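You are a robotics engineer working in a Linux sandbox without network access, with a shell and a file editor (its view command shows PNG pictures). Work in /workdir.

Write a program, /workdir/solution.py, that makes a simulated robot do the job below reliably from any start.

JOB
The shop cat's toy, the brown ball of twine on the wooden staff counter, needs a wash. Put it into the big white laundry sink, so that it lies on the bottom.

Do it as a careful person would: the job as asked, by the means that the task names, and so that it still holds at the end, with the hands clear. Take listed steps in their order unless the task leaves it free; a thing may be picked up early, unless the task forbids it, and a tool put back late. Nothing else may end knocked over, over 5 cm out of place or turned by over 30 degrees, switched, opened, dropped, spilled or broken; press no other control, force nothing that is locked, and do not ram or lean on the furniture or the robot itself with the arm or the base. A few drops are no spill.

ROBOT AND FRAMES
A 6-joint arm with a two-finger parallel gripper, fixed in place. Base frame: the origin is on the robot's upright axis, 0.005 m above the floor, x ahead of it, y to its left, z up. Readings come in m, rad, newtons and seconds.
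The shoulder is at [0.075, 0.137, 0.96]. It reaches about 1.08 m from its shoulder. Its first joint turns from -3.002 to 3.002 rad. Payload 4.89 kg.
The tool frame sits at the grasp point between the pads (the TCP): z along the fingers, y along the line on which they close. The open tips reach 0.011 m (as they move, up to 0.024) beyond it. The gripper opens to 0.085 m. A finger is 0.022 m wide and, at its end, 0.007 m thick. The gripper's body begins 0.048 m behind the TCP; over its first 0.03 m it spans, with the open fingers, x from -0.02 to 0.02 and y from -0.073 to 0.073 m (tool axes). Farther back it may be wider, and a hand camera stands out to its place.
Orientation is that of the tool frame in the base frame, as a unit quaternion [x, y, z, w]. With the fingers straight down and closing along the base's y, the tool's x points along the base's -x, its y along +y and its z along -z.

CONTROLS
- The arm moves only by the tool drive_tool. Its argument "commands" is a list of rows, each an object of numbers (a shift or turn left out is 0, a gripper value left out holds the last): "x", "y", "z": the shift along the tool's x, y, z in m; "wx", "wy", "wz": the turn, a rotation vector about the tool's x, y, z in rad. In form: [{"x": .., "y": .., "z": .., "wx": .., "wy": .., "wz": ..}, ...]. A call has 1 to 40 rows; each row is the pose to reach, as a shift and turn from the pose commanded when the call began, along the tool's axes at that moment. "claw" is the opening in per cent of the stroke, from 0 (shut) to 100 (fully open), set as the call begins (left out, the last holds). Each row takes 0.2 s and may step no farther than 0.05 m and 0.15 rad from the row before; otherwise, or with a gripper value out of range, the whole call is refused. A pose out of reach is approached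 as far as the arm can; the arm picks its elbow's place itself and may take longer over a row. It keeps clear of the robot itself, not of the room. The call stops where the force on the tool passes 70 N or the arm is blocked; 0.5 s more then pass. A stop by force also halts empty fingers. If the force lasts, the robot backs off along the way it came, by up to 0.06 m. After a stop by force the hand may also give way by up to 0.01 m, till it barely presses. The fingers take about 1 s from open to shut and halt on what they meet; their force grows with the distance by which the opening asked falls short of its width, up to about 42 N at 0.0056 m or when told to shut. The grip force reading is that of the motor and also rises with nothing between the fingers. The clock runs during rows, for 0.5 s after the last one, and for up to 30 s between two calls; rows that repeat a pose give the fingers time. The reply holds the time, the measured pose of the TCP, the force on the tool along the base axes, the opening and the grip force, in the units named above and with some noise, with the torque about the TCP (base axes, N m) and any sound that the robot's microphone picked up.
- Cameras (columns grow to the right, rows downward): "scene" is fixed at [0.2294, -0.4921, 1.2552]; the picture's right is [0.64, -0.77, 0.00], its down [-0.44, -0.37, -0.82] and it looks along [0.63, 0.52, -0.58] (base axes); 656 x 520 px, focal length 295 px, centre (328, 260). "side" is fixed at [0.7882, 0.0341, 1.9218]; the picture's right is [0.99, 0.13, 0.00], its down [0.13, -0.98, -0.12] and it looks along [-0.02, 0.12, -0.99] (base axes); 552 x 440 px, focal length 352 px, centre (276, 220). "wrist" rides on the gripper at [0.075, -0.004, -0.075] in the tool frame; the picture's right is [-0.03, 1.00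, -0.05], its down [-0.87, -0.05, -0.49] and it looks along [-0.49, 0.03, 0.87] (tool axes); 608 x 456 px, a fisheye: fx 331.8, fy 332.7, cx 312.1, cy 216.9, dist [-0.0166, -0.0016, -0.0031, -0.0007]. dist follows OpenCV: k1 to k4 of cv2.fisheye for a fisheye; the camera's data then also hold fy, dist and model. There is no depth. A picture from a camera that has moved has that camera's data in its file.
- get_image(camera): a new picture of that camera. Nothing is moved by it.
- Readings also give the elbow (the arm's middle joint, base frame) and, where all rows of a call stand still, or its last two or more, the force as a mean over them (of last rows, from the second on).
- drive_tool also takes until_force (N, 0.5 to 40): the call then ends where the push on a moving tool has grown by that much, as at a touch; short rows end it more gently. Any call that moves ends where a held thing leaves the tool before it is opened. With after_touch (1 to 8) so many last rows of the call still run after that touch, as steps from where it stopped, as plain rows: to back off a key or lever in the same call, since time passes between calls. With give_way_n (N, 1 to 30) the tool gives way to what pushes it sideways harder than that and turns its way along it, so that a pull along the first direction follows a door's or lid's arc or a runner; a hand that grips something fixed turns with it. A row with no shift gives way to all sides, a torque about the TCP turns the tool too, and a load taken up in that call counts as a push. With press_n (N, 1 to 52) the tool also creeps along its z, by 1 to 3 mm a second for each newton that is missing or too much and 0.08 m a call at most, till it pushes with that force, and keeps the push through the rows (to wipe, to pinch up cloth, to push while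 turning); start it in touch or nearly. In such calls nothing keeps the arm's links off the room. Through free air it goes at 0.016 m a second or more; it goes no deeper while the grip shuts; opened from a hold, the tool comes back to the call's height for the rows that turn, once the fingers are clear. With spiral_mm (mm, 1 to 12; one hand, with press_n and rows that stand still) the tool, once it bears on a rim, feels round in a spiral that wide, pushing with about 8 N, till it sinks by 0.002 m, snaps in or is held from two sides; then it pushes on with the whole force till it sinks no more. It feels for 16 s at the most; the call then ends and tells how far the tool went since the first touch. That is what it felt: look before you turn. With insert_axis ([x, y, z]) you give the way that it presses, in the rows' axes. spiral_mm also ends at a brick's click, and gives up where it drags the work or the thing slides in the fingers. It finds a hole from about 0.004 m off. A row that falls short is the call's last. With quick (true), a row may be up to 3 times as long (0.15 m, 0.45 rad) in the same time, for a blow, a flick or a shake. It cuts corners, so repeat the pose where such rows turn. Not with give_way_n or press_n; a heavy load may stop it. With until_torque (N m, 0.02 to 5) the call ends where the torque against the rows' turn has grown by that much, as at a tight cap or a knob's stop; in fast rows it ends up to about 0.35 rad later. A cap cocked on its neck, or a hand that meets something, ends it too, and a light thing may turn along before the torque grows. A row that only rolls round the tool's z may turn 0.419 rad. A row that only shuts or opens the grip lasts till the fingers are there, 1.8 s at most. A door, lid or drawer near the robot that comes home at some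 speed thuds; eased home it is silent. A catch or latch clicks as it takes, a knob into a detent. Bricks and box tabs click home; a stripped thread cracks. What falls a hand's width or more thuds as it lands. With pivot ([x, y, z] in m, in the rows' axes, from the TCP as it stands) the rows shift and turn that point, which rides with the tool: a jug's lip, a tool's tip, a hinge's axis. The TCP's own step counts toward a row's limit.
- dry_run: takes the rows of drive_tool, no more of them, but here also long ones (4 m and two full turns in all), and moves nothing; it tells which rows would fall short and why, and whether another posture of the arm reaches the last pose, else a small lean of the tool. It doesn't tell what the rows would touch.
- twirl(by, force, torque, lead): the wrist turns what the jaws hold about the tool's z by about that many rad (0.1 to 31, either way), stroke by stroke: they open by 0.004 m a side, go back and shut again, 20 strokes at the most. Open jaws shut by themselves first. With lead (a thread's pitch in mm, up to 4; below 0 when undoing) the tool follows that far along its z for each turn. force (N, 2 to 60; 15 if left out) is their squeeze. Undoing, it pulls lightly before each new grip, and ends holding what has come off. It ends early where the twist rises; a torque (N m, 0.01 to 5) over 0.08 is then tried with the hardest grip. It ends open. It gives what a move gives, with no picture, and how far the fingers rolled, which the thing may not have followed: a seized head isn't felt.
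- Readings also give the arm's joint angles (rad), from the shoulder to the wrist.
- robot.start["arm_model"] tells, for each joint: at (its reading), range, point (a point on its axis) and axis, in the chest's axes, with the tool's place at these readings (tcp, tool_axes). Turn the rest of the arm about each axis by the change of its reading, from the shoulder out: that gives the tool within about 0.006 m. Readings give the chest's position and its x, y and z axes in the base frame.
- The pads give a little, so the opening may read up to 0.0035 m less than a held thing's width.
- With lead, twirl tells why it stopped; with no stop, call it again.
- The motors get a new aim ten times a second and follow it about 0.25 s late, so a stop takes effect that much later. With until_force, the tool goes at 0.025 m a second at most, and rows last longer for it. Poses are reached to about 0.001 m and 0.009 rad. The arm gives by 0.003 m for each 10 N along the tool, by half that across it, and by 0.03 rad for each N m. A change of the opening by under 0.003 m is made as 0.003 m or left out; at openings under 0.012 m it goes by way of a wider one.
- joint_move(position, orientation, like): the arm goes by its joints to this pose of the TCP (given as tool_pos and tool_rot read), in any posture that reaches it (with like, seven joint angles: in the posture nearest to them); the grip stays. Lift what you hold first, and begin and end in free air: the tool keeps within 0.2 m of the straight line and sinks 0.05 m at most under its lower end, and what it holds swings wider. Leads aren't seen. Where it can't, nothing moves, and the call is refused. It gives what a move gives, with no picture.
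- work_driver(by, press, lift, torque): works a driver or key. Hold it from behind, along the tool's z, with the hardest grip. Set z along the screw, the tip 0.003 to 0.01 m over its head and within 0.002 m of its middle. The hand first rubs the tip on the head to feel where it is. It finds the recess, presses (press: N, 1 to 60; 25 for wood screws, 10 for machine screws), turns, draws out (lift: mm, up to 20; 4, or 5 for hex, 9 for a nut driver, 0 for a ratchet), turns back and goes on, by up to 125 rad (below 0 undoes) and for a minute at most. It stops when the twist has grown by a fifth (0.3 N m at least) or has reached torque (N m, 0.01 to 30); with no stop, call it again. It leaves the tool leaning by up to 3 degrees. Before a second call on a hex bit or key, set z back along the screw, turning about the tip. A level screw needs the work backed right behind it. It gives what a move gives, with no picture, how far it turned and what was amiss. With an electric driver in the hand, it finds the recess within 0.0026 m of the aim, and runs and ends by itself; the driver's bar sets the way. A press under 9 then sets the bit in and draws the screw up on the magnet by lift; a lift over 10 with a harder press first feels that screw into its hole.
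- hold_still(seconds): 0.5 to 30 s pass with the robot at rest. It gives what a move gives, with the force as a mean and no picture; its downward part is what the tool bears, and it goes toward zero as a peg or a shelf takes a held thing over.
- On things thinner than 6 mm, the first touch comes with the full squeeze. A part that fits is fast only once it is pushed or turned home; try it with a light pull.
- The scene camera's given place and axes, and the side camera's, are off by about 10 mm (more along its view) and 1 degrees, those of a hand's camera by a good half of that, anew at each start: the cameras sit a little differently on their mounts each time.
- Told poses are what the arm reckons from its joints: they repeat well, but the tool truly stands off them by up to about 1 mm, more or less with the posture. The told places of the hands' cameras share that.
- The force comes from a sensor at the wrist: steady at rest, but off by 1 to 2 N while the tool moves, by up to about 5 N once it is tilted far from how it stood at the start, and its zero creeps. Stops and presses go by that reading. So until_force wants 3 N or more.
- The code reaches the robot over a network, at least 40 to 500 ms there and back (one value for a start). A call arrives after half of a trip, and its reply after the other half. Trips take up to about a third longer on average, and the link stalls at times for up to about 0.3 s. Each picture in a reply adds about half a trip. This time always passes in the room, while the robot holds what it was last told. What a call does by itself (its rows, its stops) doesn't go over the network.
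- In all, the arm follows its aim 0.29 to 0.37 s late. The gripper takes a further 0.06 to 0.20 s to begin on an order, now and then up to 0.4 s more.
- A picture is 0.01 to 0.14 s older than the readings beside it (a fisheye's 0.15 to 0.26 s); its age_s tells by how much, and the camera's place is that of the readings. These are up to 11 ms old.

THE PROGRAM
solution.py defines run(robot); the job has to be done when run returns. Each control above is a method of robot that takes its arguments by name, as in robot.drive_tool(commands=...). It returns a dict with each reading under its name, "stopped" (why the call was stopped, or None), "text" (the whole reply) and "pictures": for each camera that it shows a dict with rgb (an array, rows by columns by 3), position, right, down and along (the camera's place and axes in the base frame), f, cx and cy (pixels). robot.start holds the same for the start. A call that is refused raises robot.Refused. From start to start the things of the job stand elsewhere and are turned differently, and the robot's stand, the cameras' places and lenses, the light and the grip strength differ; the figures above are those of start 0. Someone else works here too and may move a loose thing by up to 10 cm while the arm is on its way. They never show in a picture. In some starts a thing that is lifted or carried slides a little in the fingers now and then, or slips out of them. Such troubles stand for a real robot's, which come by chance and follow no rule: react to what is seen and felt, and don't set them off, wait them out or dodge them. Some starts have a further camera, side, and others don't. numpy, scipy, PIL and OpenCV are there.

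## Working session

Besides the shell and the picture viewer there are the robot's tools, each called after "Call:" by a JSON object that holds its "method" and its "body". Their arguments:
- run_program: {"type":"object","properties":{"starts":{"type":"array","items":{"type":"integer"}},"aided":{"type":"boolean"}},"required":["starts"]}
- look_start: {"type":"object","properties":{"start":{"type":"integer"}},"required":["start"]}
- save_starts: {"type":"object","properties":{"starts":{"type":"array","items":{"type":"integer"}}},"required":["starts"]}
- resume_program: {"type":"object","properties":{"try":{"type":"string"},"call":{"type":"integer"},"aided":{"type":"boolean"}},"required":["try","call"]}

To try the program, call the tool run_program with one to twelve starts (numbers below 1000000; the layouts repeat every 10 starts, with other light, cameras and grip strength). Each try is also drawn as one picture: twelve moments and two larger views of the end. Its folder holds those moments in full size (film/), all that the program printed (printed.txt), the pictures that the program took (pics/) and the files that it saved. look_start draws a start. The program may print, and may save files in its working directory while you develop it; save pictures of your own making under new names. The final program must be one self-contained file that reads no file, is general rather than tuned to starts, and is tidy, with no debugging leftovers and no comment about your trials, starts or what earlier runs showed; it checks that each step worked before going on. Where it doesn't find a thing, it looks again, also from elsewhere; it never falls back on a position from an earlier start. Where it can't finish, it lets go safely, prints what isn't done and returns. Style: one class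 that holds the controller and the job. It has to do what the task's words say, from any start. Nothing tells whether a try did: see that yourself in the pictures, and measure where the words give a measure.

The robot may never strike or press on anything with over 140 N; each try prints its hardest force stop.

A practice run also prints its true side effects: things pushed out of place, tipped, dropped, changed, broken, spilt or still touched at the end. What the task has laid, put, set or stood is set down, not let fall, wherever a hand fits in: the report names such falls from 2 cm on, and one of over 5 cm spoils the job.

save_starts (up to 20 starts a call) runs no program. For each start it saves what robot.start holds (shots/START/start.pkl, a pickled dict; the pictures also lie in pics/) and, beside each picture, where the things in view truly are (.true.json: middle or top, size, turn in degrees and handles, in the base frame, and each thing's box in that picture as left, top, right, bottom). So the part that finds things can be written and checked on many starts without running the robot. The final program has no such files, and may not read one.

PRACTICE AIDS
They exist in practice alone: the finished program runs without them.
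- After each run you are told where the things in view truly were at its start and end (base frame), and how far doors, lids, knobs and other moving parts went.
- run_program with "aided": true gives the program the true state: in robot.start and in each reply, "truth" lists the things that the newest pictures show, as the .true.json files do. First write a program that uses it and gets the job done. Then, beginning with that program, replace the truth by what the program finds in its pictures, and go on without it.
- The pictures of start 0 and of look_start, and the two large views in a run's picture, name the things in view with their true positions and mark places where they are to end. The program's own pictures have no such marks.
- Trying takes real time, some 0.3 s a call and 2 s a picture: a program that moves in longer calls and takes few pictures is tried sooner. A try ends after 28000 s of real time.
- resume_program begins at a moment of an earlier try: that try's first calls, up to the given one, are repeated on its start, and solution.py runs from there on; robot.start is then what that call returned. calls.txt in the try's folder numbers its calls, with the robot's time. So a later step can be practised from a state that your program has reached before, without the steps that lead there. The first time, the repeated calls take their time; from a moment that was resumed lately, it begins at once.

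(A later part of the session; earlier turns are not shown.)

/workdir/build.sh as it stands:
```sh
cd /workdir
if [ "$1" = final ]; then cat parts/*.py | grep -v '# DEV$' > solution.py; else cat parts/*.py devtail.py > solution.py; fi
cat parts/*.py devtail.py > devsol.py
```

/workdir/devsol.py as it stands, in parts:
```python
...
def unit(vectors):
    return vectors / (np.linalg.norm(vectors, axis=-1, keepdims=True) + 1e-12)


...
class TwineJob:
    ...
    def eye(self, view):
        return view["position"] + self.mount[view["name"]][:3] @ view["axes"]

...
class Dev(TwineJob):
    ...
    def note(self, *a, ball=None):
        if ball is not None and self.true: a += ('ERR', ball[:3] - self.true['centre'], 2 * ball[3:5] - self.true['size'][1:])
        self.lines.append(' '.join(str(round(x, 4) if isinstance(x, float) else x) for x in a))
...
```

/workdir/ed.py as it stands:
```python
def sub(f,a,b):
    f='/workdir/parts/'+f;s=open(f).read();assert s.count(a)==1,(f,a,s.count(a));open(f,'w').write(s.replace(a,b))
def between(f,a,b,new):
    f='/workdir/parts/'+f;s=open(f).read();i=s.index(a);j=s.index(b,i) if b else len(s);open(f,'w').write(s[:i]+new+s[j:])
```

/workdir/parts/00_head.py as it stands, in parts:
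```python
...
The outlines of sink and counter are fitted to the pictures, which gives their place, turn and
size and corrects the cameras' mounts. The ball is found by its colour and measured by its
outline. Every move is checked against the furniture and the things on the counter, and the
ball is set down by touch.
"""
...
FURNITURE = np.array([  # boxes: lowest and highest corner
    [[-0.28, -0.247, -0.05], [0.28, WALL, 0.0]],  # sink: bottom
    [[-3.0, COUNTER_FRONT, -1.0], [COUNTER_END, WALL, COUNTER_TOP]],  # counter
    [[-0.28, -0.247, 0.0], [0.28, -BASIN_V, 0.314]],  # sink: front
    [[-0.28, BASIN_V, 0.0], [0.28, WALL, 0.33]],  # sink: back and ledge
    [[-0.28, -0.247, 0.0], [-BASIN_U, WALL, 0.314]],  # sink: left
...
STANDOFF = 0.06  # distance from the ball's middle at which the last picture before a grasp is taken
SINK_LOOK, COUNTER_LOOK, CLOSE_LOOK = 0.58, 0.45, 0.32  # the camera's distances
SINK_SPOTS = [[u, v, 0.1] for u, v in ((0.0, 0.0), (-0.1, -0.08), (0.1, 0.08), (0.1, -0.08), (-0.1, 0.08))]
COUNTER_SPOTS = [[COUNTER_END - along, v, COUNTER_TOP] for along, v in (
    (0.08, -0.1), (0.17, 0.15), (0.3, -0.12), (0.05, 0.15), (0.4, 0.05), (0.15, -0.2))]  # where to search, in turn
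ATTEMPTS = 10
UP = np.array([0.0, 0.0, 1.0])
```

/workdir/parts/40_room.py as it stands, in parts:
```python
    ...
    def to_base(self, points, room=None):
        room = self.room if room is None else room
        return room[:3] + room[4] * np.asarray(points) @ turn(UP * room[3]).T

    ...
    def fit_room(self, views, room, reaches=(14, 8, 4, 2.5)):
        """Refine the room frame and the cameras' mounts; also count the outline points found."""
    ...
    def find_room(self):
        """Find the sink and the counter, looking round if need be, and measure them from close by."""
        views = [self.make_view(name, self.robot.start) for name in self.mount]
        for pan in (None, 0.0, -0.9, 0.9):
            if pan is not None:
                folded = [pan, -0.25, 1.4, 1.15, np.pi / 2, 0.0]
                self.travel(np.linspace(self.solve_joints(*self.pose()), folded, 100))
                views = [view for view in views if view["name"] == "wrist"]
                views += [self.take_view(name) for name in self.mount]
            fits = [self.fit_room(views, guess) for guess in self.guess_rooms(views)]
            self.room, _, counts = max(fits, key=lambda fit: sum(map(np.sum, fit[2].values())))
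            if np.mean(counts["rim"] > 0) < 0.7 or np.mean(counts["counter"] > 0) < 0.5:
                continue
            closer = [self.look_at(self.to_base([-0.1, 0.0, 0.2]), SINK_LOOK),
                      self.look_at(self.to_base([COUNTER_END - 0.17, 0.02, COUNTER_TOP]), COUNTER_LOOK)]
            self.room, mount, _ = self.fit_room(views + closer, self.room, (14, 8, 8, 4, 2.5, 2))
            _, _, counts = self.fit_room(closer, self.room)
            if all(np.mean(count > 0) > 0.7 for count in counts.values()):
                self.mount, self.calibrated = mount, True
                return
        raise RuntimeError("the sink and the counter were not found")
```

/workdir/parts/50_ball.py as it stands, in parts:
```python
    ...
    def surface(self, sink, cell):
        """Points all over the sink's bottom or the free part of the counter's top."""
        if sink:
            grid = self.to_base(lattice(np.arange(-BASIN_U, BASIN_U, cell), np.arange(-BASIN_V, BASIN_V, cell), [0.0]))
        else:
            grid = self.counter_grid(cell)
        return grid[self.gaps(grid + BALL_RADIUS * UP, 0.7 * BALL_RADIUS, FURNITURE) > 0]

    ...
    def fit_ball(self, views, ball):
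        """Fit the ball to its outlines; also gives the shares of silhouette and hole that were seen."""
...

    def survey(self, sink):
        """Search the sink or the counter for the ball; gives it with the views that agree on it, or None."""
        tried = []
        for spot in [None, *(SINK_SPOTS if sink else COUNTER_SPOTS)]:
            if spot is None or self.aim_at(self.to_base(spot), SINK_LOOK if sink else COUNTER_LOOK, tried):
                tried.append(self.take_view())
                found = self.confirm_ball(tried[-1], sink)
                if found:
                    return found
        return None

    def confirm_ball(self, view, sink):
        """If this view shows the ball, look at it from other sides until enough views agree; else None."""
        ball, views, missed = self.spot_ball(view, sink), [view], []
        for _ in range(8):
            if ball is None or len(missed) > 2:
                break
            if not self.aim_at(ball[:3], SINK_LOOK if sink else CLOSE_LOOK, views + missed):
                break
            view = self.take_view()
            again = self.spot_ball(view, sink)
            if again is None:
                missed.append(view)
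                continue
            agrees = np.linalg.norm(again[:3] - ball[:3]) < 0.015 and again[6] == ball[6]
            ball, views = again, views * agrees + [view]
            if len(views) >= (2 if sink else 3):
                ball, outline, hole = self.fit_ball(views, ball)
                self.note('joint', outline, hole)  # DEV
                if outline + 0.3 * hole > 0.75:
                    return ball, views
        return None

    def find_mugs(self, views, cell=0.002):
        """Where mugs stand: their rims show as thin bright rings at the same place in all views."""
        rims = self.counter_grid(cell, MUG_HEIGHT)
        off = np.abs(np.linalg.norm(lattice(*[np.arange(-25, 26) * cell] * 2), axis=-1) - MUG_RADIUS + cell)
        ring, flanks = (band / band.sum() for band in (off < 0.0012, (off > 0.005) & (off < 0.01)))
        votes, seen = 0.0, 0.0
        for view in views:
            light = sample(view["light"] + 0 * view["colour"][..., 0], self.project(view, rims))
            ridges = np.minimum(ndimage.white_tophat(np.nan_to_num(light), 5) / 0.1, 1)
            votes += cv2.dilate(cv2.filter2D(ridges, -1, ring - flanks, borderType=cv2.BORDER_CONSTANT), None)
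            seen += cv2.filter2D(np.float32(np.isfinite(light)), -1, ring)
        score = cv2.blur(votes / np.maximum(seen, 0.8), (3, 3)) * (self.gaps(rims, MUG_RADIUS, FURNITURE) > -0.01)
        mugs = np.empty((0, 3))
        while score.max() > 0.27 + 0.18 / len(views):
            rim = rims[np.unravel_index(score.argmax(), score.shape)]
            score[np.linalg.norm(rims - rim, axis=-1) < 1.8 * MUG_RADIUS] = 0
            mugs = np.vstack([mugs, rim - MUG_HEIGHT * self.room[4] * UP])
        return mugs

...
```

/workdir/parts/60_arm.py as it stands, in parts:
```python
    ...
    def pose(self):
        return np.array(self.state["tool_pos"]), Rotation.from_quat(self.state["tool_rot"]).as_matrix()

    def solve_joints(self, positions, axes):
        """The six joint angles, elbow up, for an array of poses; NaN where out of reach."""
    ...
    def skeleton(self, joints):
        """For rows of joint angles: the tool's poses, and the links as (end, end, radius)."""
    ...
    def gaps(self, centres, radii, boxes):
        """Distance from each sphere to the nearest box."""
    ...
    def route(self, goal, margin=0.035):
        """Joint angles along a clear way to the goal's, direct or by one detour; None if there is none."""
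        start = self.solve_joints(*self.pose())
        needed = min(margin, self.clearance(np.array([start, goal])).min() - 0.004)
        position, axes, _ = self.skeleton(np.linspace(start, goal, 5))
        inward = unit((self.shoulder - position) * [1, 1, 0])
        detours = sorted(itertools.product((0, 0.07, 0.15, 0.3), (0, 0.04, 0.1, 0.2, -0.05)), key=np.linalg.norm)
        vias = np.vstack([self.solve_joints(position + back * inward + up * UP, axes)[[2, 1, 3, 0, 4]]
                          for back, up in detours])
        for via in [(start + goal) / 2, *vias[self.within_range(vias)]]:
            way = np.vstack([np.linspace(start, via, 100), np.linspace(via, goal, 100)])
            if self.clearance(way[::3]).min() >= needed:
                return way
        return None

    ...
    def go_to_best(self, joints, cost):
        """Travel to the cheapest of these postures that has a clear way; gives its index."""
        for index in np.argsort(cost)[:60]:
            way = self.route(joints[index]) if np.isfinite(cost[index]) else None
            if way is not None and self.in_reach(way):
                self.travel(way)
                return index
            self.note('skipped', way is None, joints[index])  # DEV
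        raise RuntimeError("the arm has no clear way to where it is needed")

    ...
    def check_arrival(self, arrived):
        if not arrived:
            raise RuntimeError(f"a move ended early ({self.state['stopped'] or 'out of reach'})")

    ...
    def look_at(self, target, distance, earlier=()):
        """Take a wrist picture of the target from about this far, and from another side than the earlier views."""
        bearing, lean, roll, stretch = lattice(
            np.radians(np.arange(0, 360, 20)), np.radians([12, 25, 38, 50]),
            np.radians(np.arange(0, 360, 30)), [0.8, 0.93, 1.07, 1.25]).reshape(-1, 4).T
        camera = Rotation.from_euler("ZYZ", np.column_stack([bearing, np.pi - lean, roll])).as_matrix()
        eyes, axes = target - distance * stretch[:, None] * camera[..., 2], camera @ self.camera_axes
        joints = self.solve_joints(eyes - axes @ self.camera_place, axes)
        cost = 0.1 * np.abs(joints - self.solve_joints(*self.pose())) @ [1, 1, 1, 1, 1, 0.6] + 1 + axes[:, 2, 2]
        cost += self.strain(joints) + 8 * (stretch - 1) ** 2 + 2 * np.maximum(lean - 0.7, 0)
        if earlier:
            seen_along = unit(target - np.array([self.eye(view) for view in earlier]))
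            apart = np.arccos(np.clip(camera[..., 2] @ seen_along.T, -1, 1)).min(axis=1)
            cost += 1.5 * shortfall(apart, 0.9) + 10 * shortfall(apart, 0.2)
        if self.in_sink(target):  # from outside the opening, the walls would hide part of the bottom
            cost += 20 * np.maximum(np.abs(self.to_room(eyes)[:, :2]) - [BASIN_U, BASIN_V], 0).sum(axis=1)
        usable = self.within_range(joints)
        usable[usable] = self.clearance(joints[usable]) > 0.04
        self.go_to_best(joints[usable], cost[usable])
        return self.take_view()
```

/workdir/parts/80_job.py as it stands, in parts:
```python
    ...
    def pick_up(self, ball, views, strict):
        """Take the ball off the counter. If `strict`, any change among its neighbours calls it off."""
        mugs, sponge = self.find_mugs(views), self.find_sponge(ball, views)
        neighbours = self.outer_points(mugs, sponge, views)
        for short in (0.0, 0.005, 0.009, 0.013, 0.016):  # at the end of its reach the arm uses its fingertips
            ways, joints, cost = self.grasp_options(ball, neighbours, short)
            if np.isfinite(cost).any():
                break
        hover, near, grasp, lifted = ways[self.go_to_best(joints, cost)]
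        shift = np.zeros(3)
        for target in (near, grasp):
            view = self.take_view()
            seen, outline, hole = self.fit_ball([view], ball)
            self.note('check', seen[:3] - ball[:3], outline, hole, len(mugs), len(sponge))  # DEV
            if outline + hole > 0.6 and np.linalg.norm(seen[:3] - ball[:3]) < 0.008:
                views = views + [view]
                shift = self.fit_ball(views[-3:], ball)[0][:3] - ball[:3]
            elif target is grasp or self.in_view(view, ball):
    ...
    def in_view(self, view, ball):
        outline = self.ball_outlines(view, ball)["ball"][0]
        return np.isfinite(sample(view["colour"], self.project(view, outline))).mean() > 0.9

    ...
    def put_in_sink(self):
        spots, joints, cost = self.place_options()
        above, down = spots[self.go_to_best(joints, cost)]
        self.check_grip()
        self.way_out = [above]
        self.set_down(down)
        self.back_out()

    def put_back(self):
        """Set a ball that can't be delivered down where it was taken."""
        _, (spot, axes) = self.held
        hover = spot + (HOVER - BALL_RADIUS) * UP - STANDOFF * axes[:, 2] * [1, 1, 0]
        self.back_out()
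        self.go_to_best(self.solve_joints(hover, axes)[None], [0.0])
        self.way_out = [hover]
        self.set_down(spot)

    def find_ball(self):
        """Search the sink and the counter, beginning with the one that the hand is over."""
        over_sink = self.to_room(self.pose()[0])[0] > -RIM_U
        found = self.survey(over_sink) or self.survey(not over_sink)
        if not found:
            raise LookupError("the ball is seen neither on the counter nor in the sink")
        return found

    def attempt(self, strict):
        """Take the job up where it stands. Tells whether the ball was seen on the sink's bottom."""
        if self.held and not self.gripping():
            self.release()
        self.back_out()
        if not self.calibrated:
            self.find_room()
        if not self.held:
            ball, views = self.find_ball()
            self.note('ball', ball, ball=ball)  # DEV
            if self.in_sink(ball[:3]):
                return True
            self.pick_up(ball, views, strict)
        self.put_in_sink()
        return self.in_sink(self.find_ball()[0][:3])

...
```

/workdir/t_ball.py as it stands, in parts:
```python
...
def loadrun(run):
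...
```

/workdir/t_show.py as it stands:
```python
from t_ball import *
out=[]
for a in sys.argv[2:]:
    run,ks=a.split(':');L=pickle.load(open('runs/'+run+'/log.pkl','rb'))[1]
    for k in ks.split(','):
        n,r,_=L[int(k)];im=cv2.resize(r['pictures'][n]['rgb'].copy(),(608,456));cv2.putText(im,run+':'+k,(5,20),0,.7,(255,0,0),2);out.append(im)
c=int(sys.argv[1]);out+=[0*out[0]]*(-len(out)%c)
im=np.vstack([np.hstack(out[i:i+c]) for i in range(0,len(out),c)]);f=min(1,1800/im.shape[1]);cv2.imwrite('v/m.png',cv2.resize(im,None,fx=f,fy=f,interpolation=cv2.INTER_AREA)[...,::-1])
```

```bash
cd /workdir && export OMP_NUM_THREADS=1 OPENBLAS_NUM_THREADS=1 && python3 - <<'E'
from ed import *
sub('60_arm.py','has a clear way; gives its index."""','has a clear way; gives its index, or None."""')
sub('60_arm.py','''        raise RuntimeError("the arm has no clear way to where it is needed")''','''        return None''')
sub('60_arm.py','''        self.go_to_best(joints[usable], cost[usable])
        return self.take_view()''','''        return None if self.go_to_best(joints[usable], cost[usable]) is None else self.take_view()''')
sub('60_arm.py','"""Take a wrist picture of the target from about this far, and from another side than the earlier views."""','"""A wrist view of the target from another side than the earlier views; None if there is no way to one."""')
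sub('80_job.py','''        hover, near, grasp, lifted = ways[self.go_to_best(joints, cost)]
''','''        chosen = self.go_to_best(joints, cost)
        if chosen is None:
            raise RuntimeError("the hand has no clear way to the ball")
        hover, near, grasp, lifted = ways[chosen]
''')
sub('80_job.py','''        above, down = spots[self.go_to_best(joints, cost)]
''','''        chosen = self.go_to_best(joints, cost)
        if chosen is None:
            raise RuntimeError("the hand has no clear way into the sink")
        above, down = spots[chosen]
''')
sub('80_job.py','''        self.go_to_best(self.solve_joints(hover, axes)[None], [0.0])
''','''        self.check_arrival(self.go_to_best(self.solve_joints(hover, axes)[None], [0.0]) is not None)
''')
sub('40_room.py','''            self.room, mount, _ = self.fit_room(views + closer''','''            if not all(closer):
                continue
            self.room, mount, _ = self.fit_room(views + closer''')
between('50_ball.py','    def survey(','    def find_mugs','''    def survey(self, sink):
        """Search the sink or the counter for the ball; gives it with the views that agree on it, or None."""
        views = [self.take_view()]
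        found = self.confirm_ball(views[0], sink)
        for spot in SINK_SPOTS if sink else COUNTER_SPOTS:
            if found:
                break
            view = self.look_at(self.to_base(spot), SINK_LOOK if sink else COUNTER_LOOK, views)
            if view:
                views.append(view)
                found = self.confirm_ball(view, sink)
        return found

    def confirm_ball(self, view, sink):
        """If this view shows the ball, look at it from other sides until enough views agree on it."""
        ball, views, missed = self.spot_ball(view, sink), [view], []
        for _ in range(8):
            if ball is None or len(missed) > 2:
                break
            view = self.look_at(ball[:3], SINK_LOOK if sink else CLOSE_LOOK, views + missed)
            if not view:
                break
            again = self.spot_ball(view, sink)
            if again is None:
                missed.append(view)
                continue
            if np.linalg.norm(again[:3] - ball[:3]) > 0.015 or again[6] != ball[6]:
                views = []
            ball, views = again, views + [view]
            if len(views) >= (2 if sink else 3):
                ball, outline, hole = self.fit_ball(views, ball)
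                self.note('joint', outline, hole)  # DEV
                if outline + 0.3 * hole > 0.75:
                    return ball, views
        return None

''')
E
sh build.sh; cat > t_cover.py <<'E'
from t_ball import *
from multiprocessing import Pool
from scipy.spatial.transform import Rotation
class Sim(S.Dev):
    def in_reach(s,way): return True
    def travel(s,way):
        p,a,_=s.skeleton(way[-1:]);s.state=dict(s.state,tool_pos=p[0],tool_rot=Rotation.from_matrix(a[0]).as_quat());s.q=way[-1]
    def take_view(s,name='wrist'):
        p,a=s.pose();ax=s.camera_axes@a.T
        v=dict(s.proto,position=p+a@s.camera_place,axes=ax,down=ax[1],tool=(p,a));s.seen.append(v);return v
    def spot_ball(s,v,sink): return None
def mk(run):
    J,V,TT=loadrun(run);J.__class__=Sim;J.proto=V[1];J.state=V[1]['state'];J.seen=[];return J,V
def one(run):
    J,V=mk(run);out=[run]
    for sink in (False,True):
        J.seen=[];t=time.time();J.survey(sink);t=time.time()-t
        P=J.surface(sink,.03)+.027*S.UP;P=P[np.linalg.norm(P-J.shoulder,axis=1)<(9 if sink else 1.15)]
        n=np.array([[J.in_view(v,np.r_[p,.035,.027,0,0]) and np.linalg.norm(p-v['position'])<(.9 if sink else .7) for p in P] for v in J.seen])
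        if sink:
            for k,v in enumerate(J.seen): n[k]&=J.gaps(np.linspace(P,v['position'],40),.015,S.FURNITURE[1:7]).min(0)>0
        out.append('%s views %d t %.1f cover hist %s first %s'%('sink' if sink else 'counter',len(J.seen),t,np.bincount(n.sum(0)),np.round(np.maximum.accumulate(n,0).mean(1),2)))
    rng=np.random.default_rng(0);P=J.surface(False,.03)+.027*S.UP;P=P[np.linalg.norm(P-J.shoulder,axis=1)<1.12];A=[]
    for p in P[rng.permutation(len(P))[:12]]:
        J.state=V[1]['state'];vs=[J.take_view()]
        for _ in range(3):
            v=J.look_at(p,S.CLOSE_LOOK,vs)
            if v: vs.append(v)
        d=S.unit(p-np.array([v['position'] for v in vs]));G=np.degrees(np.arccos(np.clip(d@d.T,-1,1)))
        A.append((len(vs),G[:3,:3].max(),(G+999*np.eye(len(vs))).min(),max(np.linalg.norm(p-v['position']) for v in vs[1:]),np.degrees(np.arccos(-d[1:,2])).max()))
    out.append('close min %s max %s'%(np.round(np.min(A,0),2),np.round(np.max(A,0),2)))
    return '\n   '.join(out)
if __name__=='__main__':
    for o in Pool(2).imap(one,sys.argv[1:]): print(o)
E
time python3 t_cover.py runs/013_*
```

```text
runs/013_start50
   counter views 7 t 1.0 cover hist [ 0  2 28 32 75 93 91 27] first [0.84 0.88 0.93 1.   1.   1.   1.  ]
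   sink views 6 t 0.6 cover hist [  0   0   0   3   9 183] first [0. 1. 1. 1. 1. 1.]
   close min [ 4.   49.82 23.63  0.3  25.  ] max [ 4.   64.44 37.53  0.34 38.  ]
runs/013_start51
   counter views 6 t 0.1 cover hist [ 0  5 13 21 16  4  2] first [0.61 0.9  0.93 0.93 0.95 1.  ]
   sink views 6 t 0.8 cover hist [ 0  0  0  4 77 98 29] first [0.18 0.96 1.   1.   1.   1.  ]
   close min [ 4.   29.8  12.27  0.3  38.  ] max [ 4.   64.44 28.64  0.34 50.  ]
runs/013_start52
   counter views 7 t 1.0 cover hist [ 0  9 25 24 85 87 73 49] first [0.85 0.91 0.95 0.96 0.97 0.99 1.  ]
   sink views 6 t 0.8 cover hist [  0   0   0   8  19 168] first [0. 1. 1. 1. 1. 1.]
   close min [ 4.   42.75 16.62  0.3  25.  ] max [ 4.   61.99 37.53  0.34 38.  ]
runs/013_start53
   counter views 7 t 0.8 cover hist [ 0  9 16 89 73 70 53 26] first [0.75 0.81 0.88 0.98 0.98 0.99 1.  ]
   sink views 6 t 0.7 cover hist [  0   0   0   7  37 164] first [0. 1. 1. 1. 1. 1.]
   close min [ 4.   40.59 16.53  0.3  38.  ] max [ 4.   64.44 34.43  0.34 38.  ]
runs/013_start54
   counter views 7 t 1.7 cover hist [ 0 23 26 50 53 72 64 79] first [0.74 0.84 0.86 0.94 0.94 1.   1.  ]
   sink views 6 t 0.8 cover hist [  0   0   0   0   6 189] first [0. 1. 1. 1. 1. 1.]
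   close min [ 4.   46.8  16.53  0.3  25.  ] max [ 4.   60.23 41.53  0.34 38.  ]
runs/013_start55
   counter views 7 t 1.1 cover hist [ 2 20 13  9 54 66 90 86] first [0.82 0.9  0.91 0.94 0.94 0.99 0.99]
   sink views 6 t 1.0 cover hist [  0   0   0   0  13 182] first [0. 1. 1. 1. 1. 1.]
   close min [ 4.   42.94 16.53  0.3  25.  ] max [ 4.   58.93 46.62  0.34 38.  ]
runs/013_start56
   counter views 7 t 0.4 cover hist [  4  18  36  37 100  80  30   2] first [0.7  0.8  0.89 0.94 0.94 0.94 0.99]
   sink views 6 t 0.6 cover hist [  0   0   0  18  30 160] first [0. 1. 1. 1. 1. 1.]
   close min [ 4.   39.44 12.27  0.3  38.  ] max [ 4.   64.44 33.41  0.34 38.  ]
runs/013_start57
   counter views 7 t 0.4 cover hist [  1   9  14  51 127  64  29  31] first [0.9  0.96 0.97 0.99 0.99 0.99 1.  ]
   sink views 6 t 1.0 cover hist [  0   0   0   0  37 158] first [0. 1. 1. 1. 1. 1.]
   close min [ 4.   47.47 24.    0.3  25.  ] max [ 4.   54.12 37.53  0.34 38.  ]
runs/013_start58
   counter views 7 t 0.4 cover hist [ 6  4 26 46 94 45 59 21] first [0.84 0.89 0.93 0.97 0.97 0.97 0.98]
   sink views 6 t 0.5 cover hist [  0   0   0   5  29 174] first [0. 1. 1. 1. 1. 1.]
   close min [ 4.   34.96 16.53  0.3  25.  ] max [ 4.   57.22 33.16  0.34 38.  ]
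runs/013_start59
   counter views 7 t 1.3 cover hist [  0   3  18  36  49  67 144  30] first [0.85 0.87 0.93 0.99 1.   1.   1.  ]
   sink views 6 t 0.7 cover hist [  0   0   0   4  19 172] first [0. 1. 1. 1. 1. 1.]
   close min [ 4.   48.01 16.53  0.3  25.  ] max [ 4.   64.44 35.85  0.34 38.  ]
real	0m35.244s
user	1m1.355s
sys	0m0.318s
```

```bash
cd /workdir && grep -H '^release' runs/0*/notes.txt | sed 's/runs.//;s/.notes.txt:release//' | paste - - - 
```

```text
004_start1 [0.0012 0.0009 0.0111]	004_start4 [-0.0004  0.0003  0.0136]	004_start6 [-0.0001  0.      0.0104]
005_start10 [0.0001 0.0008 0.0077]	005_start11 [0.0007 0.0013 0.0152]	005_start12 [-0.0007  0.0001  0.0072]
005_start13 [-0.0003  0.0004  0.0044]	005_start14 [-0.0003  0.0003  0.0041]	005_start15 [ 0.0003 -0.0011  0.0076]
005_start16 [ 0.0007 -0.0008  0.0082]	005_start17 [ 0.0002 -0.      0.0023]	005_start18 [-0.0002 -0.0004  0.0083]
005_start19 [0.0011 0.0005 0.0057]	005_start3 [ 0.0003 -0.0002  0.0047]	005_start8 [0.0011 0.0003 0.0061]
006_start20 [ 0.0002 -0.      0.0058]	006_start21 [0.0005 0.0006 0.0155]	006_start22 [ 0.0002 -0.0004  0.0044]
006_start24 [-0.0005  0.0013  0.0078]	006_start25 [ 0.0009 -0.0001  0.0055]	006_start26 [0.0002 0.0008 0.0078]
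006_start27 [ 0.0002 -0.0003  0.0072]	006_start28 [0.0007 0.0004 0.0068]	006_start29 [ 0.0009 -0.0005  0.0087]
006_start30 [0.     0.0004 0.0078]	006_start37 [ 0.0004 -0.0001  0.0039]	007_start23 [0.0002 0.0002 0.0121]
008_start40 [-0.0005  0.0006  0.0087]	008_start41 [0.0002 0.0005 0.0047]	008_start43 [-0.0001 -0.0007  0.0057]
008_start44 [-0.0001  0.0004 -0.0002]	008_start45 [0.0008 0.0005 0.0027]	008_start47 [-0.0003  0.0005  0.0003]
008_start48 [0.0002 0.0001 0.0031]	008_start49 [-0.0001  0.0002  0.0007]	008_start49 [0.0002 0.0005 0.0098]
013_start50 [-0.      0.0002  0.0023]	013_start52 [ 0.0002 -0.0002  0.0021]	013_start53 [ 0.0003 -0.0002  0.0054]
013_start54 [ 0.     -0.0001  0.0004]	013_start55 [-0.0002  0.0004 -0.0023]	013_start56 [0.0007 0.0006 0.0024]
013_start57 [0.0012 0.0003 0.0038]	013_start58 [-0.0007 -0.0002  0.0014]	013_start59 [-0.0003 -0.0006  0.0021]
```

```bash
cd /workdir && export OMP_NUM_THREADS=1 OPENBLAS_NUM_THREADS=1 && python3 - <<'E'
from ed import *
sub('00_head.py','''SINK_LOOK, COUNTER_LOOK, CLOSE_LOOK = 0.58, 0.45, 0.32  # the camera's distances
''','''ATTEMPTS = 10

# The camera's distances, and the spots of the room frame that it is aimed at in turn in a search.
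SINK_LOOK, COUNTER_LOOK, CLOSE_LOOK = 0.58, 0.45, 0.32
''')
sub('00_head.py','''(0.15, -0.2))]  # where to search, in turn
ATTEMPTS = 10
''','''(0.15, -0.2), (0.3, 0.25))]

''')
between('80_job.py','        found = self.survey(over_sink)','    def attempt','''        for sink in (over_sink, not over_sink) * 2:
            found = self.survey(sink)
            if found:
                return found
        raise LookupError("the ball is seen neither on the counter nor in the sink")

''')
sub('00_head.py','''The ball is found by its colour and measured by its
outline. Every move is checked against the furniture and the things on the counter, and the
ball is set down by touch.''','''The ball is known by its outline, hole and colour, and is
measured from several sides. Every move is checked against the furniture and the things on the
counter. The ball is set down by touch, and a last look makes sure that it lies in the sink.''')
E
sh build.sh; python3 t_cover.py runs/013_start5[5678] | grep counter
```

```text
   counter views 8 t 1.3 cover hist [ 2 20 13  8 45 48 54 80 70] first [0.82 0.9  0.91 0.94 0.94 0.99 0.99 0.99]
   counter views 8 t 0.4 cover hist [ 4 18 34 31 78 71 60 11] first [0.7  0.8  0.89 0.94 0.94 0.94 0.99 0.99]
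   counter views 8 t 0.5 cover hist [  1   9   5  40 102  81  39  39  10] first [0.9  0.96 0.97 0.99 0.99 0.99 1.   1.  ]
   counter views 8 t 0.4 cover hist [ 6  4 22 21 80 72 47 37 12] first [0.84 0.89 0.93 0.97 0.97 0.97 0.98 0.98]
```

```bash
cd /workdir && export OMP_NUM_THREADS=1 OPENBLAS_NUM_THREADS=1 && sed -i 's/(0.3, 0.25))\]/(0.55, -0.12))]/' parts/00_head.py && sh build.sh; python3 t_cover.py runs/013_start5[5678] | grep counter; grep -E "^(drive|release|check|joint|ball)" runs/013_start53/notes.txt | cut -c1-200
```

```text
   counter views 8 t 1.1 cover hist [ 0  2 21 18 24 70 90 84 31] first [0.82 0.9  0.91 0.94 0.94 0.99 0.99 1.  ]
   counter views 8 t 0.4 cover hist [ 4  3 21 49 80 99 47  4] first [0.7  0.8  0.89 0.94 0.94 0.94 0.99 0.99]
   counter views 8 t 0.5 cover hist [ 0  4 15 26 95 97 57 32] first [0.9  0.96 0.97 0.99 0.99 0.99 1.   1.  ]
   counter views 8 t 0.4 cover hist [ 0  7 23 32 86 67 63 23] first [0.84 0.89 0.93 0.97 0.97 0.97 0.98 1.  ]
drive 10 {} 9.9 [0.3783, -0.4818, 1.1997] [0.3, 0.9, -0.8] 0.0853 0.0 
drive 14 {} 14.9 [0.7182, -0.2149, 1.2735] [-0.2, 0.1, -0.5] 0.0853 0.2 
drive 18 {} 22.5 [0.8102, -0.5308, 1.1716] [0.0, 0.8, -1.3] 0.0853 0.2 
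drive 9 {} 26.7 [0.8954, -0.3568, 1.1921] [2.3, 0.0, -0.3] 0.0853 0.0 
joint 0.9537 1.0
ball [ 0.976  -0.4809  0.9718  0.0359  0.0283 -0.3375  0.    ] ERR [ 0.      0.0001 -0.0002] [0.0018 0.0035]
drive 6 {} 31.0 [0.9462, -0.4456, 1.1177] [1.8, 1.0, -0.2] 0.0853 0.0 
check [-0.0002  0.0005 -0.0005] 1.0 1.0 2 239
drive 11 {'until_force': 5} 37.6 [0.9461, -0.4454, 1.0105] [2.0, 0.7, -0.3] 0.0853 0.0 
check [-0.0003  0.0011  0.0006] 0.9167 1.0 2 239
drive 6 {'until_force': 5} 42.2 [0.9756, -0.4799, 0.9722] [2.2, 1.0, -1.4] 0.0853 0.1 
drive 7 {'claw': 0} 44.7 [0.9758, -0.48, 0.9745] [2.2, 1.0, 3.1] 0.06 19.3 
drive 1 {} 45.6 [0.9728, -0.4764, 0.9952] [1.6, 0.1, -1.4] 0.06 20.3 
drive 6 {} 47.6 [0.9459, -0.4456, 1.1191] [2.3, 0.5, -1.8] 0.06 19.4 
drive 28 {} 56.4 [0.4287, -0.4756, 0.996] [-0.6, -0.4, -1.0] 0.06 19.1 
drive 14 {} 60.0 [0.4294, -0.4746, 0.6465] [-0.7, -0.8, -1.4] 0.06 19.7 
drive 27 {'until_force': 4} 64.3 [0.4291, -0.4739, 0.5972] [-1.0, -1.0, -0.5] 0.06 19.4 stopped in row 19: the force on the tool changed by as much as was asked; the commanded pose now lies on the r
release [ 0.0003 -0.0002  0.0054]
drive 7 {'claw': 100} 67.0 [0.4291, -0.4739, 0.5972] [-0.9, -1.0, 0.3] 0.0853 0.1 
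drive 16 {} 70.9 [0.4289, -0.4726, 0.9954] [-0.4, -0.3, -0.4] 0.0853 0.0 
drive 16 {} 76.4 [0.2961, -0.6834, 0.9699] [-0.2, 0.9, -2.0] 0.0853 0.0 
joint 1.0 1.0
```

Call:
{"method": "run_program", "body": {"starts": [51,61,63,71,66,68], "aided": true}}

```text
start 51: the program ran to its end; ended at 138 s after 63 calls; force stops 0; side effects: none; picture: runs/014_start51/film.png
truly, at the start (base frame, m): ball of twine middle [0.528, 0.929, 1.011], turned -1.0 degrees; laundry tub inside top [0.614, 0.409, 0.586], turned -93.0 degrees
truly, at the end (base frame, m): ball of twine middle [0.683, 0.511, 0.616], turned -40.0 degrees; laundry tub inside top [0.614, 0.409, 0.586], turned -93.0 degrees; plug middle [0.936, 0.621, 0.931], turned -54.0 degrees; tap spout middle [0.853, 0.395, 1.205], turned to 0.0 degrees (shut 0.0, open 60.0); hot tap middle [0.939, 0.458, 0.992], turned to 0.0 degrees (shut 0.0, open 85.0); sponge middle [0.517, 1.055, 0.997]
truly, parts that move: tap spout turns from 0 (shut) to 60 (open) degrees: 0 at the start, 0 to 0 on the way, 0 at the end; hot tap turns from 0 (shut) to 85 (open) degrees: 0 at the start, 0 to 0 on the way, 0 at the end; cold tap turns from 0 (shut) to 85 (open) degrees: -0 at the start, -0 to -0 on the way, -0 at the end
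Done: the ball of twine lies on the bottom of the sink.

start 61: the program ran to its end; ended at 96 s after 46 calls; force stops 0; side effects: none; picture: runs/014_start61/film.png
truly, at the start (base frame, m): ball of twine middle [0.528, 0.929, 1.011], turned -1.0 degrees; laundry tub inside top [0.614, 0.409, 0.586], turned -93.0 degrees
truly, at the end (base frame, m): ball of twine middle [0.625, 0.57, 0.616], turned -26.0 degrees; laundry tub inside top [0.614, 0.409, 0.586], turned -93.0 degrees; tap spout middle [0.853, 0.395, 1.205], turned to 0.0 degrees (shut 0.0, open 60.0); cold tap middle [0.932, 0.322, 0.992], turned to -0.0 degrees (shut 0.0, open 85.0); hot tap middle [0.939, 0.458, 0.992], turned to 0.0 degrees (shut 0.0, open 85.0)
truly, parts that move: tap spout turns from 0 (shut) to 60 (open) degrees: 0 at the start, 0 to 0 on the way, 0 at the end; hot tap turns from 0 (shut) to 85 (open) degrees: 0 at the start, 0 to 0 on the way, 0 at the end; cold tap turns from 0 (shut) to 85 (open) degrees: -0 at the start, -0 to -0 on the way, -0 at the end
Done: the ball of twine lies on the bottom of the sink.

start 63: the program ran to its end; ended at 83 s after 41 calls; force stops 0; side effects: none; picture: runs/014_start63/film.png
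truly, at the start (base frame, m): ball of twine middle [0.976, -0.481, 0.972], turned -161.0 degrees; laundry tub inside top [0.436, -0.635, 0.565], turned -138.0 degrees; sponge middle [0.807, -0.125, 0.961]
truly, at the end (base frame, m): ball of twine middle [0.426, -0.472, 0.591], turned 18.0 degrees; laundry tub inside top [0.436, -0.635, 0.565], turned -138.0 degrees; tap spout middle [0.591, -0.806, 1.162], turned to 0.0 degrees (shut 0.0, open 60.0); cold tap middle [0.596, -0.91, 0.957], turned to -0.0 degrees (shut 0.0, open 85.0)
truly, parts that move: tap spout turns from 0 (shut) to 60 (open) degrees: 0 at the start, 0 to 0 on the way, 0 at the end; hot tap turns from 0 (shut) to 85 (open) degrees: 0 at the start, 0 to 0 on the way, 0 at the end; cold tap turns from 0 (shut) to 85 (open) degrees: -0 at the start, -0 to -0 on the way, -0 at the end
Done: the ball of twine lies on the bottom of the sink.

start 71: the program ran to its end; ended at 119 s after 63 calls; force stops 0; side effects: none; picture: runs/014_start71/film.png
truly, at the start (base frame, m): ball of twine middle [0.528, 0.929, 1.011], turned -1.0 degrees; laundry tub inside top [0.614, 0.409, 0.586], turned -93.0 degrees
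truly, at the end (base frame, m): ball of twine middle [0.623, 0.569, 0.616], turned -9.0 degrees; laundry tub inside top [0.614, 0.409, 0.586], turned -93.0 degrees; tap spout middle [0.853, 0.395, 1.205], turned to 0.0 degrees (shut 0.0, open 60.0); cold tap middle [0.932, 0.322, 0.992], turned to -0.0 degrees (shut 0.0, open 85.0)
truly, parts that move: tap spout turns from 0 (shut) to 60 (open) degrees: 0 at the start, 0 to 0 on the way, 0 at the end; hot tap turns from 0 (shut) to 85 (open) degrees: 0 at the start, 0 to 0 on the way, 0 at the end; cold tap turns from 0 (shut) to 85 (open) degrees: -0 at the start, -0 to -0 on the way, -0 at the end
A step failed: the ball is no longer where it was.
Done: the ball of twine lies on the bottom of the sink.

start 66: the program ran to its end; ended at 84 s after 41 calls; force stops 0; side effects: none; picture: runs/014_start66/film.png
truly, at the start (base frame, m): ball of twine middle [0.926, -0.164, 1.01], turned 179.0 degrees; laundry tub inside top [0.499, -0.625, 0.587], turned -133.0 degrees
truly, at the end (base frame, m): ball of twine middle [0.563, -0.464, 0.616], turned -25.0 degrees; laundry tub inside top [0.499, -0.625, 0.587], turned -133.0 degrees; cold tap middle [0.688, -0.894, 0.993], turned to 0.0 degrees (shut 0.0, open 85.0); tap spout middle [0.673, -0.788, 1.205], turned to 0.0 degrees (shut 0.0, open 60.0); hot tap middle [0.78, -0.795, 0.993], turned to 0.0 degrees (shut 0.0, open 85.0); plug middle [0.895, -0.666, 0.932], turned -163.0 degrees
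truly, parts that move: tap spout turns from 0 (shut) to 60 (open) degrees: 0 at the start, 0 to 0 on the way, 0 at the end; kettle switch turns from 0 (shut) to 14 (open) degrees: 0 at the start, 0 to 0 on the way, 0 at the end; hot tap turns from 0 (shut) to 85 (open) degrees: 0 at the start, 0 to 0 on the way, 0 at the end; cold tap turns from 0 (shut) to 85 (open) degrees: 0 at the start, 0 to 0 on the way, 0 at the end
Done: the ball of twine lies on the bottom of the sink.

start 68: the program ran to its end; ended at 89 s after 41 calls; force stops 0; side effects: none; picture: runs/014_start68/film.png
truly, at the start (base frame, m): ball of twine middle [0.962, -0.163, 1.01], turned 43.0 degrees; laundry tub inside top [0.441, -0.65, 0.584], turned -139.0 degrees
truly, at the end (base frame, m): ball of twine middle [0.52, -0.496, 0.614], turned -166.0 degrees; laundry tub inside top [0.441, -0.65, 0.584], turned -139.0 degrees; tap spout middle [0.599, -0.831, 1.205], turned to 0.0 degrees (shut 0.0, open 60.0); cold tap middle [0.602, -0.939, 0.992], turned to -0.0 degrees (shut 0.0, open 85.0); hot tap middle [0.705, -0.849, 0.992], turned to 0.0 degrees (shut 0.0, open 85.0)
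truly, parts that move: tap spout turns from 0 (shut) to 60 (open) degrees: 0 at the start, 0 to 0 on the way, 0 at the end; kettle switch turns from 0 (shut) to 14 (open) degrees: 0 at the start, 0 to 0 on the way, 0 at the end; kettle lid turns from 0 (shut) to 82 (open) degrees: -0 at the start, -0 to -0 on the way, -0 at the end; hot tap turns from 0 (shut) to 85 (open) degrees: 0 at the start, 0 to 0 on the way, 0 at the end; cold tap turns from 0 (shut) to 85 (open) degrees: -0 at the start, -0 to -0 on the way, -0 at the end
Done: the ball of twine lies on the bottom of the sink.
```

```bash
cd /workdir && cut -c1-170 runs/014_start51/notes.txt; grep -E "^(release|ball|grasp|place|skipped)" runs/014_start{61,71}/notes.txt | cut -c10-200
```

```text
drive 15 {} 10.8 [0.4708, 0.5696, 1.2051] [0.2, -0.7, 0.0] 0.0853 0.1 
pic 0 ([0.528, 0.929, 1.011], 0)
drive 15 {} 16.6 [0.5568, 0.8449, 1.2599] [0.2, -2.4, 0.0] 0.0853 0.0 
pic 1 ([0.528, 0.929, 1.011], 0)
pic 2 ([0.528, 0.929, 1.011], 0)
drive 36 {} 31.5 [0.669, 0.8515, 1.198] [0.5, -2.0, -0.5] 0.0853 0.1 
drive 8 {} 34.0 [0.6862, 0.847, 1.1841] [0.4, -1.7, -0.4] 0.0853 0.1 
pic 3 ([0.528, 0.929, 1.011], 0)
drive 36 {} 46.4 [0.6512, 0.875, 1.1819] [0.6, -2.6, 0.0] 0.0853 0.0 
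drive 8 {} 49.0 [0.6437, 0.8801, 1.1833] [1.0, -2.4, -0.3] 0.0853 0.1 
pic 4 ([0.528, 0.929, 1.011], 0)
drive 3 {} 55.1 [0.6437, 0.8812, 1.1822] [0.8, -2.4, -0.3] 0.0853 0.0 
pic 5 ([0.528, 0.929, 1.011], 0)
drive 10 {} 62.6 [0.3664, 0.8838, 1.2247] [0.9, -1.1, -0.3] 0.0853 0.0 
pic 6 ([0.528, 0.929, 1.011], 0)
drive 35 {} 72.6 [0.5184, 0.8087, 1.1631] [0.6, -1.3, -0.3] 0.0853 0.2 
pic 7 ([0.528, 0.929, 1.011], 0)
drive 7 {} 77.0 [0.45, 0.8341, 1.2131] [0.8, -1.1, -1.0] 0.0853 0.0 
pic 8 ([0.528, 0.929, 1.011], 0)
joint 0.9074 1.0
ball [ 0.5272  0.9288  1.0109  0.0389  0.0311 -0.0095  0.    ] ERR [-0.0008 -0.0002 -0.0001] [0.0017 0.0031]
grasp [  0.9413  80.     -50.       0.       0.       0.       0.016    0.0449   0.0573   0.0489   0.4606]
drive 22 {} 85.0 [0.5197, 0.8832, 1.1544] [0.4, -2.0, -0.1] 0.0853 0.0 
pic 9 ([0.528, 0.929, 1.011], 0)
check [ 0.0005 -0.0029  0.0006] 0.8889 1.0 2 242
drive 11 {'until_force': 5} 92.1 [0.5197, 0.8837, 1.0498] [1.0, -1.8, 0.0] 0.0853 0.0 
pic 10 ([0.528, 0.929, 1.011], 0)
check [ 0.0006  0.0019 -0.0001] 0.9722 0.5 2 242
drive 7 {'until_force': 5} 97.3 [0.5268, 0.9293, 1.0108] [0.4, -2.0, -0.1] 0.0853 0.0 
drive 7 {'claw': 0} 100.8 [0.5268, 0.9289, 1.0144] [0.6, -1.3, 6.5] 0.0597 74.4 
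drive 1 {} 102.1 [0.5263, 0.9237, 1.0323] [1.1, -1.7, -1.3] 0.0597 73.9 
drive 6 {} 104.2 [0.5196, 0.8844, 1.1542] [0.6, -1.9, -1.6] 0.0597 73.7 
place -0.1 0.06 [-40.      10.0704] gap 0.0359 0.0133 [ 0.478   1.2392  1.4822  3.4076  1.43   -0.1697]
drive 13 {} 110.0 [0.6851, 0.5129, 1.0328] [0.8, -0.6, -2.2] 0.0597 74.3 
drive 15 {} 114.0 [0.6832, 0.5132, 0.6735] [0.9, -0.5, -2.2] 0.0597 73.4 
drive 27 {'until_force': 4} 118.5 [0.6843, 0.5125, 0.6249] [0.3, -0.6, 0.3] 0.0597 74.1 stopped in row 19: the force on the tool changed by as much as was asked; the comm
release [-0.0006 -0.0005  0.0065]
drive 7 {'claw': 100} 121.2 [0.6842, 0.5125, 0.6249] [0.5, -0.4, -0.5] 0.0853 0.0 
drive 17 {} 125.5 [0.6863, 0.5134, 1.032] [1.1, -0.3, -1.1] 0.0853 0.1 
pic 11 ([0.683, 0.511, 0.616], 0)
drive 12 {} 131.0 [0.4298, 0.2496, 1.0531] [0.4, 0.2, 0.1] 0.0853 0.0 
pic 12 ([0.683, 0.511, 0.616], 0)
drive 13 {} 136.6 [0.5621, 0.6104, 1.0199] [-0.1, -0.1, 0.1] 0.0853 0.1 
pic 13 ([0.683, 0.511, 0.616], 0)
joint 1.0 1.0
start61/notes.txt:ball [ 0.5275  0.9288  1.0114  0.0389  0.0313 -0.0521  0.    ] ERR [-0.0005 -0.0002  0.0004] [0.0019 0.0036]
start61/notes.txt:grasp [  0.8971 260.      50.       0.       0.       0.       0.0164   0.0452   0.0573   0.0489   0.4575]
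start61/notes.txt:place -0.15 0.0 [50.      0.4304] gap 0.0343 0.0473 [0.4981 1.3035 1.5037 3.6008 1.1595 2.7669]
start61/notes.txt:release [ 0.0003 -0.0002  0.0025]
start71/notes.txt:ball [ 0.528   0.9307  1.0099  0.0391  0.0313 -0.0034  0.    ] ERR [-0.      0.0017 -0.0011] [0.0022 0.0035]
start71/notes.txt:grasp [  0.9125  70.     -50.       0.       0.       0.       0.0163   0.0452   0.0508   0.0494   0.4947]
start71/notes.txt:ball [ 0.5505  0.9503  1.0103  0.039   0.0312 -0.0192  0.    ] ERR [-0.0005  0.0013 -0.0007] [0.0021 0.0034]
start71/notes.txt:grasp [  1.3362 250.      60.       0.       0.       0.       0.0174   0.0385   0.0296   0.0331   0.3544]
start71/notes.txt:place -0.15 0.0 [50.     10.3235] gap 0.0351 0.0456 [0.5009 1.3162 1.488  3.5986 1.1614 2.769 ]
start71/notes.txt:release [-0.      0.0004  0.0089]
```

```bash
cd /workdir && export OMP_NUM_THREADS=1 OPENBLAS_NUM_THREADS=1 && sed -i 's/^    s2 = .*/    s2 = 0.5 * np.clip(np.nan_to_num(np.fmin.reduce((end - hole)[..., 0], axis=1)), 0, 1)/' t_dbg2.py && python3 t_dbg2.py 014_start51:2 014_start51:3 014_start51:4 014_start51:5; python3 t_cand.py runs/014_*; python3 t_show.py 3 014_start51:2,3,4,5,6,7
```

```text
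014_start51:2 tilt 0 score 0.658112366994222 0.32216656 best elsewhere 0.708147406578064 brown 0.9404784 tint [-0.7601  0.0078 -0.0518]
    [0.001 0.528 0.625] True [ 0.19 -0.59  0.01 -0.07  0.74  0.07  0.1 ]
  cand [ 0.001 -0.003] 0.66 0.32 [0.001 0.528 0.625] [222.0912 330.7172]
  cand [ 0.026 -0.011] 0.92 0.0 [0.032 0.75  0.062] [243.0506 337.7186]
  cand [0.306 0.121] 0.71 0.0 [0.327 0.778 0.375] [414.6141 254.5456]
  cand [0.425 0.276] 0.69 0.0 [0.521 0.778 0.   ] [440.5314 192.8796]
  cand [-0.006  0.101] 0.69 0.0 [0.108 0.667 0.   ] [218.3055 255.1878]
  cand [-0.004  0.133] 0.68 0.0 [0.123 0.667 0.   ] [220.7955 234.9816]
  mugs [[ 0.2569  0.1697 -0.0318]
 [ 0.3237  0.2779 -0.0318]]
014_start51:3 tilt 0 score 0.0 0.0 best elsewhere 0.7557533979415894 brown nan tint [nan nan nan]
    [0.011 0.    0.   ] False None
  cand [0.305 0.115] 0.76 0.0 [0.333 0.722 0.   ] [340.6791 247.7172]
  cand [0.323 0.185] 0.57 0.1 [0.363 0.639 0.438] [311.0379 227.5798]
  cand [0.37  0.221] 0.65 0.0 [0.436 0.694 0.   ] [312.6962 201.9873]
  cand [ 0.4   -0.046] 0.58 0.0 [0.396 0.528 0.   ] [482.0279 221.7454]
  cand [0.028 0.461] 0.58 0.0 [0.454 0.667 0.375] [128.7813 306.4672]
  cand [0.027 0.436] 0.52 0.0 [0.455 0.694 0.375] [131.4877 312.3627]
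  mugs [[ 0.257   0.1718 -0.0318]
 [ 0.3238  0.2801 -0.0318]]
014_start51:4 tilt 0 score 0.13551782568295798 0.0 best elsewhere 0.7446666955947876 brown 0.8686292 tint [-0.3576 -0.0127 -0.105 ]
    [0.004 0.222 0.   ] False None
  cand [-0.006  0.095] 0.74 0.0 [0.107 0.667 0.   ] [ 74.7139 313.9873]
  cand [0.299 0.115] 0.71 0.0 [0.325 0.75  0.375] [315.7769 254.8527]
  cand [-0.005  0.127] 0.68 0.0 [0.117 0.694 0.   ] [ 73.7288 286.705 ]
  cand [0.408 0.213] 0.63 0.0 [0.47  0.556 0.   ] [341.6189 200.1531]
  cand [0.046 0.098] 0.6 0.0 [0.113 0.194 0.   ] [119.3808 303.8407]
  cand [-0.003  0.049] 0.56 0.01 [0.055 0.361 0.188] [ 84.4608 355.6997]
  mugs [[ 0.2569  0.1697 -0.0318]
 [ 0.326   0.28   -0.0318]]
014_start51:5 tilt 0 score 0.1286852260430654 0.0 best elsewhere 0.7359453439712524 brown 0.8693404 tint [-0.3624 -0.013  -0.0991]
    [0.004 0.194 0.   ] False None
  cand [0.299 0.115] 0.74 0.0 [0.325 0.722 0.375] [317.4353 256.0059]
  cand [-0.006  0.101] 0.73 0.0 [0.107 0.611 0.   ] [ 75.7116 310.4997]
  cand [-0.004  0.133] 0.68 0.0 [0.116 0.694 0.   ] [ 74.8723 283.6941]
  cand [0.408 0.213] 0.61 0.0 [0.469 0.611 0.   ] [342.8561 201.2011]
  cand [0.046 0.104] 0.6 0.0 [0.123 0.194 0.   ] [120.1475 300.3944]
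  cand [0.021 0.449] 0.55 0.0 [0.452 0.611 0.25 ] [ 95.7274 127.8004]
  mugs [[ 0.2569  0.1697 -0.0318]
 [ 0.3238  0.2801 -0.0318]]
views 66 time 0.6943396185383652 3.117764949798584
014_start51 2 vis 0.67 dist 0.37 0.316 [ 1.57  0.    0.    0.89  0.    0.91 -0.41  0.03  0.01  0.53  0.12  0.24 -0.6   0.16]
014_start51 10 vis 1.00 dist 0.16 0.014 [ 1.57  0.    0.    0.89  0.    0.33 -0.82  0.01 -0.01  0.33  0.02  0.07 -0.46 -0.11]
014_start71 7 vis 1.00 dist 0.18 None/workdir/t_dbg2.py:17: RuntimeWarning: Mean of empty slice
  print(a,'tilt',tb['tilt'],'score',s1[i],s2[i],'best elsewhere',(s1+s2)[d>.05].max(),'brown',np.nanmean(J.brownness(inner[i])),'tint',np.nanmedian(inner[i],0))
/workdir/t_dbg2.py:17: RuntimeWarning: All-NaN slice encountered
  print(a,'tilt',tb['tilt'],'score',s1[i],s2[i],'best elsewhere',(s1+s2)[d>.05].max(),'brown',np.nanmean(J.brownness(inner[i])),'tint',np.nanmedian(inner[i],0))
```

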